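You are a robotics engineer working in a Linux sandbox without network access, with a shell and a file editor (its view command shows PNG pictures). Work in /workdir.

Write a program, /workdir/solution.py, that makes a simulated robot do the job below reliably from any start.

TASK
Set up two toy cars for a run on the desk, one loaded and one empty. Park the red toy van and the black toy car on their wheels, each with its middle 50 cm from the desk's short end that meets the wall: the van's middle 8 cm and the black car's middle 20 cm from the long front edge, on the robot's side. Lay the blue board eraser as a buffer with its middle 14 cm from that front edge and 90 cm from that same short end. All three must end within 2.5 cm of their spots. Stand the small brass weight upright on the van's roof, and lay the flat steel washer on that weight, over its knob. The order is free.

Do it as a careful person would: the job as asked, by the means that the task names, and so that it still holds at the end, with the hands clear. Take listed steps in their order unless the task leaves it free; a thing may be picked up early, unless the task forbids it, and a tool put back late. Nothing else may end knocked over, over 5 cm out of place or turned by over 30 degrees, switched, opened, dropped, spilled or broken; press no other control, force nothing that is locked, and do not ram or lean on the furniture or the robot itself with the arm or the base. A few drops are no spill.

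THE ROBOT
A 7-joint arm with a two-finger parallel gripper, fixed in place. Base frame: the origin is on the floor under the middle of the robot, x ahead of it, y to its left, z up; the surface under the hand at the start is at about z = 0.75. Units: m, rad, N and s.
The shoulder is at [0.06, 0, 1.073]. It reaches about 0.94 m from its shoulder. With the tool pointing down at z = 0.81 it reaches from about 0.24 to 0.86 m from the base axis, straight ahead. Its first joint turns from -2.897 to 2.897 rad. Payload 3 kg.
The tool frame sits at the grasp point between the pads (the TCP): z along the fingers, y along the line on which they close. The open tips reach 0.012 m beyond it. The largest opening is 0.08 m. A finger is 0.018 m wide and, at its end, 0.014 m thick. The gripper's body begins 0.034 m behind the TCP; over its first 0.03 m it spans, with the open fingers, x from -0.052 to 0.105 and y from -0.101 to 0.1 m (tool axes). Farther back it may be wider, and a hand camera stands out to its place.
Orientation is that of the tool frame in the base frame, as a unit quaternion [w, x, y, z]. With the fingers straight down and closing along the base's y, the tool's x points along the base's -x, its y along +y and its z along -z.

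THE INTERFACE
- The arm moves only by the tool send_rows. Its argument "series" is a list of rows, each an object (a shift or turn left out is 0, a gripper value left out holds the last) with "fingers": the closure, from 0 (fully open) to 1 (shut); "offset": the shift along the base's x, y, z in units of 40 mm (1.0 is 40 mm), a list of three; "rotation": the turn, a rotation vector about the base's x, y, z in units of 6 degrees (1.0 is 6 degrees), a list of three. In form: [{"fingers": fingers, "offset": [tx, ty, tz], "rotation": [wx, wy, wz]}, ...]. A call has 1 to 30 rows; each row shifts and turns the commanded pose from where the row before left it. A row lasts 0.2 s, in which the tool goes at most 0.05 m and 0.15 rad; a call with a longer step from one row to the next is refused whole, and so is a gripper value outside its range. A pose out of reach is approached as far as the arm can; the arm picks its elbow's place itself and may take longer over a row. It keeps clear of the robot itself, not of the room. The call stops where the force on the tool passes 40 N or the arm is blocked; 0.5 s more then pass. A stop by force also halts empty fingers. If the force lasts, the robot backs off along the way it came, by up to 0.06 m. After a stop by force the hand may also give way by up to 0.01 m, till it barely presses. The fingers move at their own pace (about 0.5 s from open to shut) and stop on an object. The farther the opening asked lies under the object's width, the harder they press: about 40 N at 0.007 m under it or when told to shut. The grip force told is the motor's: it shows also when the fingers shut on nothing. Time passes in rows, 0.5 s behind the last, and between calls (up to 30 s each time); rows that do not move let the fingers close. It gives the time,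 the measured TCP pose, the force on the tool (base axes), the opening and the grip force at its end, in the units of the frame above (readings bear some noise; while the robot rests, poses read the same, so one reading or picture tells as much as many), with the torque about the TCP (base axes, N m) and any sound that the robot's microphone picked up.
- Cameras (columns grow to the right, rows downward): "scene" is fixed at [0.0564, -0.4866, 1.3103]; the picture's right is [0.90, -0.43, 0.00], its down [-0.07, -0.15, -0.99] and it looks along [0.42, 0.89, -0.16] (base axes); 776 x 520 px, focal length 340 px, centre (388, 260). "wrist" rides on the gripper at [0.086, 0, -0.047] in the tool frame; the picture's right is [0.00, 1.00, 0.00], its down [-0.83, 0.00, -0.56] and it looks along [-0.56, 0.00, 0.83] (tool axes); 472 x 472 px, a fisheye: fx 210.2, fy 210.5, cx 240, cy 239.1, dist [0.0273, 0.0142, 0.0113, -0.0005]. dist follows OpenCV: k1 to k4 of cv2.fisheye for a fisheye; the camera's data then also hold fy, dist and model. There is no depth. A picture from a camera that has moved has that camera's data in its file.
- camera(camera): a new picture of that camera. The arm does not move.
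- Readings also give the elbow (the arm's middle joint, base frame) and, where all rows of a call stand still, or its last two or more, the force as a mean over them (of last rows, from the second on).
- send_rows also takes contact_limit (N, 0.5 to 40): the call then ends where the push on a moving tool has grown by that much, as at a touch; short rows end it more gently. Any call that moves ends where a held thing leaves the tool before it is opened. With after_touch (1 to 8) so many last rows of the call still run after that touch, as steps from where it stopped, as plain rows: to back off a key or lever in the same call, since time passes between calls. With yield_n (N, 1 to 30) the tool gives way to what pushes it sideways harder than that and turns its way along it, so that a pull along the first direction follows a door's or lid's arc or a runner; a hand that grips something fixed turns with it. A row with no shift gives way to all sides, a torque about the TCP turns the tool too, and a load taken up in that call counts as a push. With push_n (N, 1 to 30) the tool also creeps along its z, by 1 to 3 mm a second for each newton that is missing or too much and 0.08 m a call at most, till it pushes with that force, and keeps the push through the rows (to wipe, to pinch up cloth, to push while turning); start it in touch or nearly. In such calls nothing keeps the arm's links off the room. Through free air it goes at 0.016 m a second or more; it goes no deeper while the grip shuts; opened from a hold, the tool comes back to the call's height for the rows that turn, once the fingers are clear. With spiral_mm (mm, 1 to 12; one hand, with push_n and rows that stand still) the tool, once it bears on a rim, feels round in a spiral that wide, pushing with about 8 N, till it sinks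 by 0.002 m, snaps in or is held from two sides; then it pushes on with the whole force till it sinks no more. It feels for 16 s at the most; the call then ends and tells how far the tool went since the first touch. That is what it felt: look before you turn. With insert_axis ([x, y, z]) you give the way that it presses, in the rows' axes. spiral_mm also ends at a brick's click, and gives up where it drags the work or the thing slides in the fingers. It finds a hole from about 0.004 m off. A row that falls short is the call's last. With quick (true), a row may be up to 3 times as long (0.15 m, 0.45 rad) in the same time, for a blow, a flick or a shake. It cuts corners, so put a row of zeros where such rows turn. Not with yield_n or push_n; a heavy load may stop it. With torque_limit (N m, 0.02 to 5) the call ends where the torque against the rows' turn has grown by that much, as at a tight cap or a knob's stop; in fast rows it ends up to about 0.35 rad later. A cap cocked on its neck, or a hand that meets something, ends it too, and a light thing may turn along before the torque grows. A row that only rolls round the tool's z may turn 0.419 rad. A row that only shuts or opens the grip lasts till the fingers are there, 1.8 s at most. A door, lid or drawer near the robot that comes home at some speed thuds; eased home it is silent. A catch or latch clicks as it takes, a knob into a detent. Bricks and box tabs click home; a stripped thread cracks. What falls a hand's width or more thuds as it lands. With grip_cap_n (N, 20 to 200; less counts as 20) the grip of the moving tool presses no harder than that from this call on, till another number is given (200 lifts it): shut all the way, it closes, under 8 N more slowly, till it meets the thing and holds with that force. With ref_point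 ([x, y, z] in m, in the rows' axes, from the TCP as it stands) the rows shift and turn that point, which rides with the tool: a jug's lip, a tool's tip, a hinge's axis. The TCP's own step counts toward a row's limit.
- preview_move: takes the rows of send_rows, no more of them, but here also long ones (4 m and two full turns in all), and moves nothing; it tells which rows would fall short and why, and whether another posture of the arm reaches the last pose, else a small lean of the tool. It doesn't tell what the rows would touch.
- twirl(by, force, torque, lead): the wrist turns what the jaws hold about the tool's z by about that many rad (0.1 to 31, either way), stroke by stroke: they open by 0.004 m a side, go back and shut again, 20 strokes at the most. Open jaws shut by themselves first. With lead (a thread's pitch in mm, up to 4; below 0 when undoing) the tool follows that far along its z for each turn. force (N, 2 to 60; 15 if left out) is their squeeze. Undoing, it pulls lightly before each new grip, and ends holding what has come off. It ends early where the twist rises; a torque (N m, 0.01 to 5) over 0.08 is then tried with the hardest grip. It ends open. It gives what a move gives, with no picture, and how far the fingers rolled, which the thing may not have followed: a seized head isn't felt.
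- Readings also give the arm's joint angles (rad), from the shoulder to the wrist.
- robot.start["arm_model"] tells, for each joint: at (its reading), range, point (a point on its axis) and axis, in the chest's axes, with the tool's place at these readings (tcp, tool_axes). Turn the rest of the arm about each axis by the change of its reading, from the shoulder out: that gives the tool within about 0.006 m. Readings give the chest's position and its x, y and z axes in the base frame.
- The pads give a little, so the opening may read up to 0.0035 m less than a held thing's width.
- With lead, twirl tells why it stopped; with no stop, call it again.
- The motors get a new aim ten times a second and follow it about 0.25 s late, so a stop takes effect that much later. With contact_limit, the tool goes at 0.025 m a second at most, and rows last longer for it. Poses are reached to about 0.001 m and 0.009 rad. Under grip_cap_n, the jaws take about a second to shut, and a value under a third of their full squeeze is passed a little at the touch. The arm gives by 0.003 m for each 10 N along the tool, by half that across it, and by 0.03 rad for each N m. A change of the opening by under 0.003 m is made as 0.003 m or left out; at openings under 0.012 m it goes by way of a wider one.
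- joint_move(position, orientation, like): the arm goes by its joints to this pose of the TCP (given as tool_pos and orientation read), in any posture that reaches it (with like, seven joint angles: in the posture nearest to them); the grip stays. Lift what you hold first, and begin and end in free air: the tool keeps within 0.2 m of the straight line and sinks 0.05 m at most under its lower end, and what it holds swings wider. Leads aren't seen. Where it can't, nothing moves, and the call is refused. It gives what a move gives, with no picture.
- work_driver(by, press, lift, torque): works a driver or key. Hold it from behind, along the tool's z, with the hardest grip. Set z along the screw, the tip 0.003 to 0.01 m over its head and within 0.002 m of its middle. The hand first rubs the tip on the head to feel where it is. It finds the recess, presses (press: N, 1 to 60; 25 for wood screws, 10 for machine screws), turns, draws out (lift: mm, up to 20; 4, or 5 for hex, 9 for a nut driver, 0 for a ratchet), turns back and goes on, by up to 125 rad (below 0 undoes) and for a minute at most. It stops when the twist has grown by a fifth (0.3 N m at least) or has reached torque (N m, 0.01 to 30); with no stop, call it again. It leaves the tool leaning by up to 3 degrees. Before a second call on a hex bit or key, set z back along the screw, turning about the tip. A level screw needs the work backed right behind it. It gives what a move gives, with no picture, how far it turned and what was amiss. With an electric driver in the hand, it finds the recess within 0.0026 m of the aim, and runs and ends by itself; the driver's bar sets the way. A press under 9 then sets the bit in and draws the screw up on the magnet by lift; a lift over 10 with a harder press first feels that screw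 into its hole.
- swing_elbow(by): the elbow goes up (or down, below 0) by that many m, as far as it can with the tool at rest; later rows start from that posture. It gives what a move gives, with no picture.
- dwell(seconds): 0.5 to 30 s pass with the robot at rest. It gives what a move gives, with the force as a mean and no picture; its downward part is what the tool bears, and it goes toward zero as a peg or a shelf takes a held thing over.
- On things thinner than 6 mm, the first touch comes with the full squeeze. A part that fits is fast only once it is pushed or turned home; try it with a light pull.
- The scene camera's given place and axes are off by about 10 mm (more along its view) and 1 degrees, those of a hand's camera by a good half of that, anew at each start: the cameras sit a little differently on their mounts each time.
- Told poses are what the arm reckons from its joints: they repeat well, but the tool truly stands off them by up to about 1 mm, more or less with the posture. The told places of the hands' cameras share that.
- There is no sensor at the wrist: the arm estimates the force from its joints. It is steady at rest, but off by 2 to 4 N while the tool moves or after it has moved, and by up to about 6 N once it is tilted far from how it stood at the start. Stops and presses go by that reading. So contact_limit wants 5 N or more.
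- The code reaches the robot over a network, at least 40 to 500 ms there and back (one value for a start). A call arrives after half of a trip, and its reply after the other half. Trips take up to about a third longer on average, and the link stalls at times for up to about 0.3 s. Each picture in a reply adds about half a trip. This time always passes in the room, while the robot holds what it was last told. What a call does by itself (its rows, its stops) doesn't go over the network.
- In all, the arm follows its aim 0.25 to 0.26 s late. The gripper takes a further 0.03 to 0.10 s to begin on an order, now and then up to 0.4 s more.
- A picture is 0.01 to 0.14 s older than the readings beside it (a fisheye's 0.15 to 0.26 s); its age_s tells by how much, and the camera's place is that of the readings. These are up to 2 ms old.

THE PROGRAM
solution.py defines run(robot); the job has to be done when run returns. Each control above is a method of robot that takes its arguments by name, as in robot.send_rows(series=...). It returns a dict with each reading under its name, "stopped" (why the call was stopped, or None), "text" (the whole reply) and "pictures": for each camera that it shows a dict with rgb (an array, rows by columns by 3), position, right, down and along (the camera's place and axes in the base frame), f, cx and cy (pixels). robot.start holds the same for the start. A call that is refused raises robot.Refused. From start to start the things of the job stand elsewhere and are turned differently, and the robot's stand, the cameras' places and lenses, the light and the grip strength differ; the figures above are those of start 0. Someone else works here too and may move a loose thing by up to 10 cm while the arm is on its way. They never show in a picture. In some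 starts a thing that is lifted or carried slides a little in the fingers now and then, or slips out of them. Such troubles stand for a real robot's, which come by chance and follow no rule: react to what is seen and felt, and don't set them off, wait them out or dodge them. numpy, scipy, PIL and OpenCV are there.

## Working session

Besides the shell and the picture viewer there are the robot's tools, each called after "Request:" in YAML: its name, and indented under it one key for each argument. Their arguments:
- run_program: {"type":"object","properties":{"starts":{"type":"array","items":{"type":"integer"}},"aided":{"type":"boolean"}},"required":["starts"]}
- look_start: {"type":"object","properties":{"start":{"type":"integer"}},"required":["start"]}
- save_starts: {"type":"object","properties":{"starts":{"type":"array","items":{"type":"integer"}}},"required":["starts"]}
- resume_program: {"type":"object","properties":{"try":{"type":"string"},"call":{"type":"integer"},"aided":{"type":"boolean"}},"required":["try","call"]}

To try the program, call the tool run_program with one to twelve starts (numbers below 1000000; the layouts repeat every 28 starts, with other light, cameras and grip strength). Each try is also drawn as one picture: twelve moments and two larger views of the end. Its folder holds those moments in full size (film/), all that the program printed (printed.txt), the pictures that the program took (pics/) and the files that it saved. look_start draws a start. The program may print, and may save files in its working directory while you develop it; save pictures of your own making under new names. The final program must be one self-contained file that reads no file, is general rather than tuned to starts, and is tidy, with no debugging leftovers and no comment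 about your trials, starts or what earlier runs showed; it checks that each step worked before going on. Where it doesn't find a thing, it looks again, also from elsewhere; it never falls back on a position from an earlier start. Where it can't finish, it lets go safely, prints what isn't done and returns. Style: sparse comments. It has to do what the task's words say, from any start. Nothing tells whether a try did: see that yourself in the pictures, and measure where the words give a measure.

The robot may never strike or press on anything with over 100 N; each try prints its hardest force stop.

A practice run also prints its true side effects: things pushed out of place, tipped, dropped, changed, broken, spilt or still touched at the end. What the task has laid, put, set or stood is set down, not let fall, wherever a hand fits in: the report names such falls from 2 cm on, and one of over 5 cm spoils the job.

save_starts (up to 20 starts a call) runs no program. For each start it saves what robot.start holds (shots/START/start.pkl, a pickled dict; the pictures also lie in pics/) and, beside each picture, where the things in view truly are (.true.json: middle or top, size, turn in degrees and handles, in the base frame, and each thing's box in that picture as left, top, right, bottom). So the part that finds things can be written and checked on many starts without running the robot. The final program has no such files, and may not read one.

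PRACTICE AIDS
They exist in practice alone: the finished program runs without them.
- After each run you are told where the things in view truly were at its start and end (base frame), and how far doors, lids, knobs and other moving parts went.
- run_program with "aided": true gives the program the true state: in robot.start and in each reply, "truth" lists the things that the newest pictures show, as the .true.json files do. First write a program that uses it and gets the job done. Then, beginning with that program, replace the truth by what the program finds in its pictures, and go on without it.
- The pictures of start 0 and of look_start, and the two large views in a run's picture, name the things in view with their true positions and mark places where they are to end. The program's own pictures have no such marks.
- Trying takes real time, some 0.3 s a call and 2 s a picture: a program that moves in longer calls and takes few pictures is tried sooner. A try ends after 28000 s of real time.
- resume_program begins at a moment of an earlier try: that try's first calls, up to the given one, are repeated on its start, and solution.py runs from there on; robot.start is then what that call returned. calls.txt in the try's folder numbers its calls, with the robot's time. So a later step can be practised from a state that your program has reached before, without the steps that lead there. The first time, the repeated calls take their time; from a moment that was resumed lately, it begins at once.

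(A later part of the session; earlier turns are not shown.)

View /workdir/tmp/w.png

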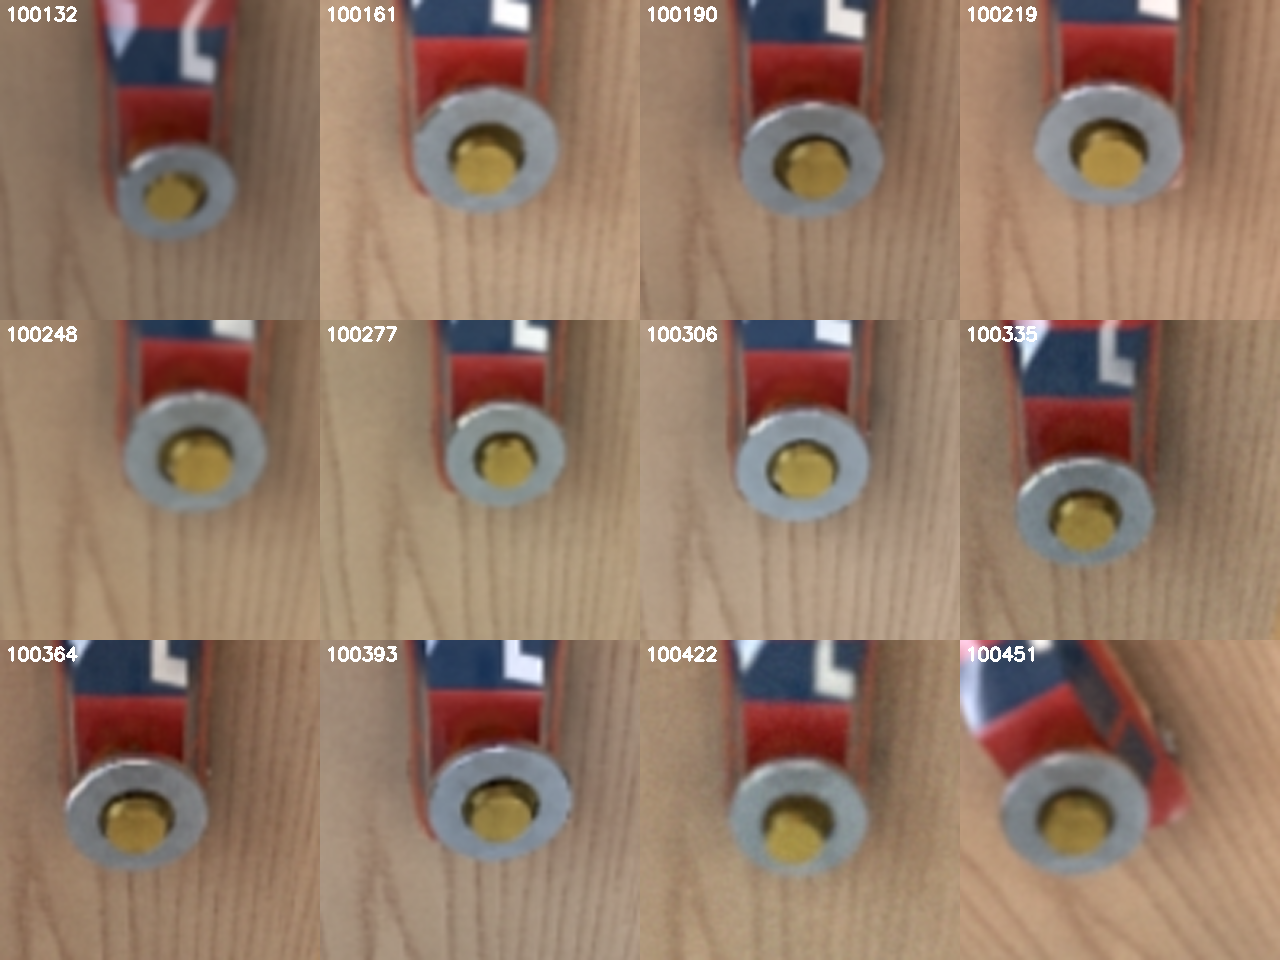

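View /workdir/runs/078_start100451/film.png

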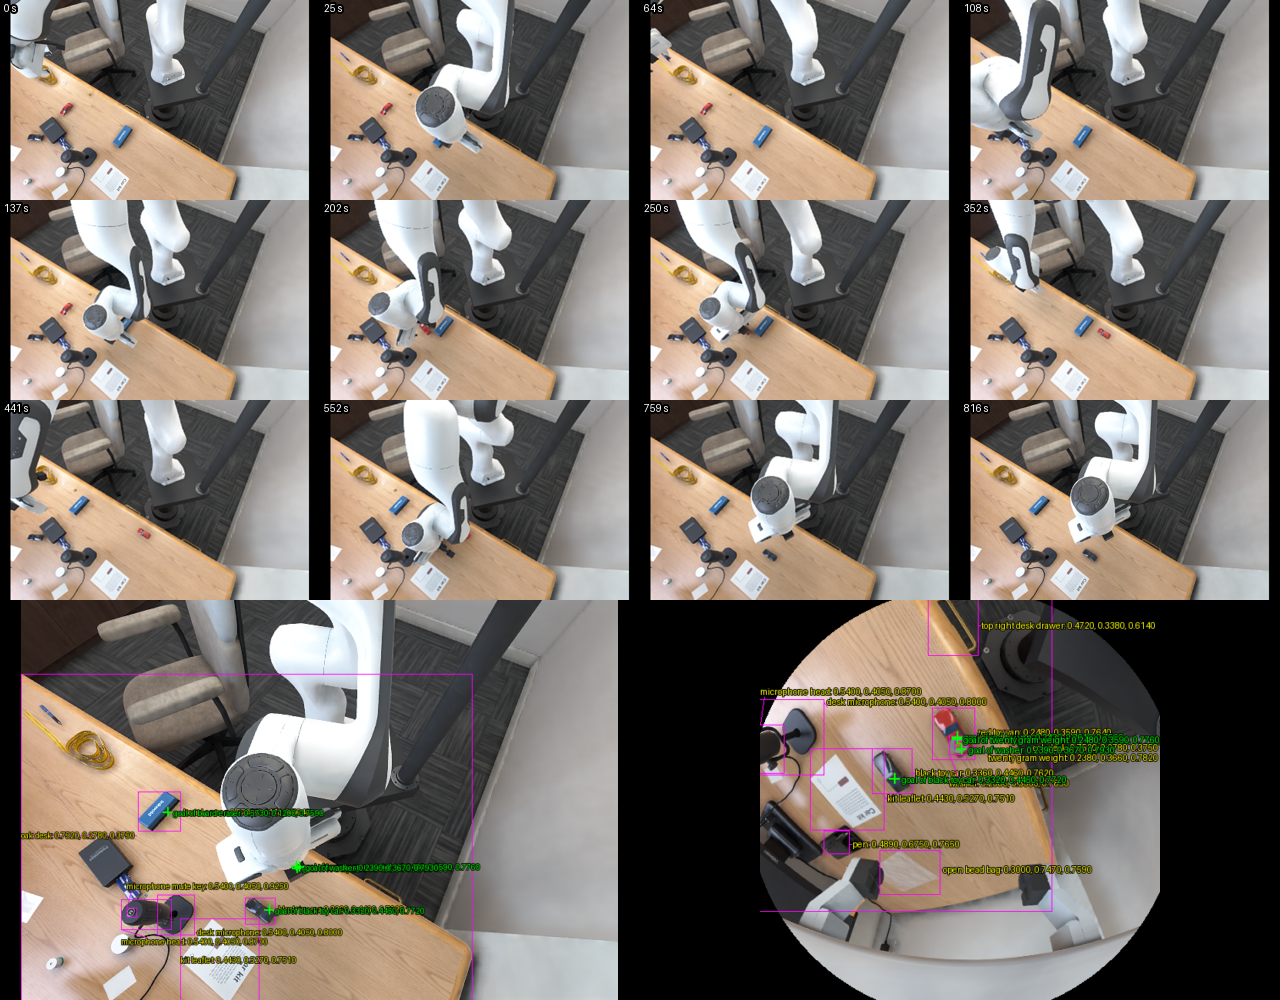

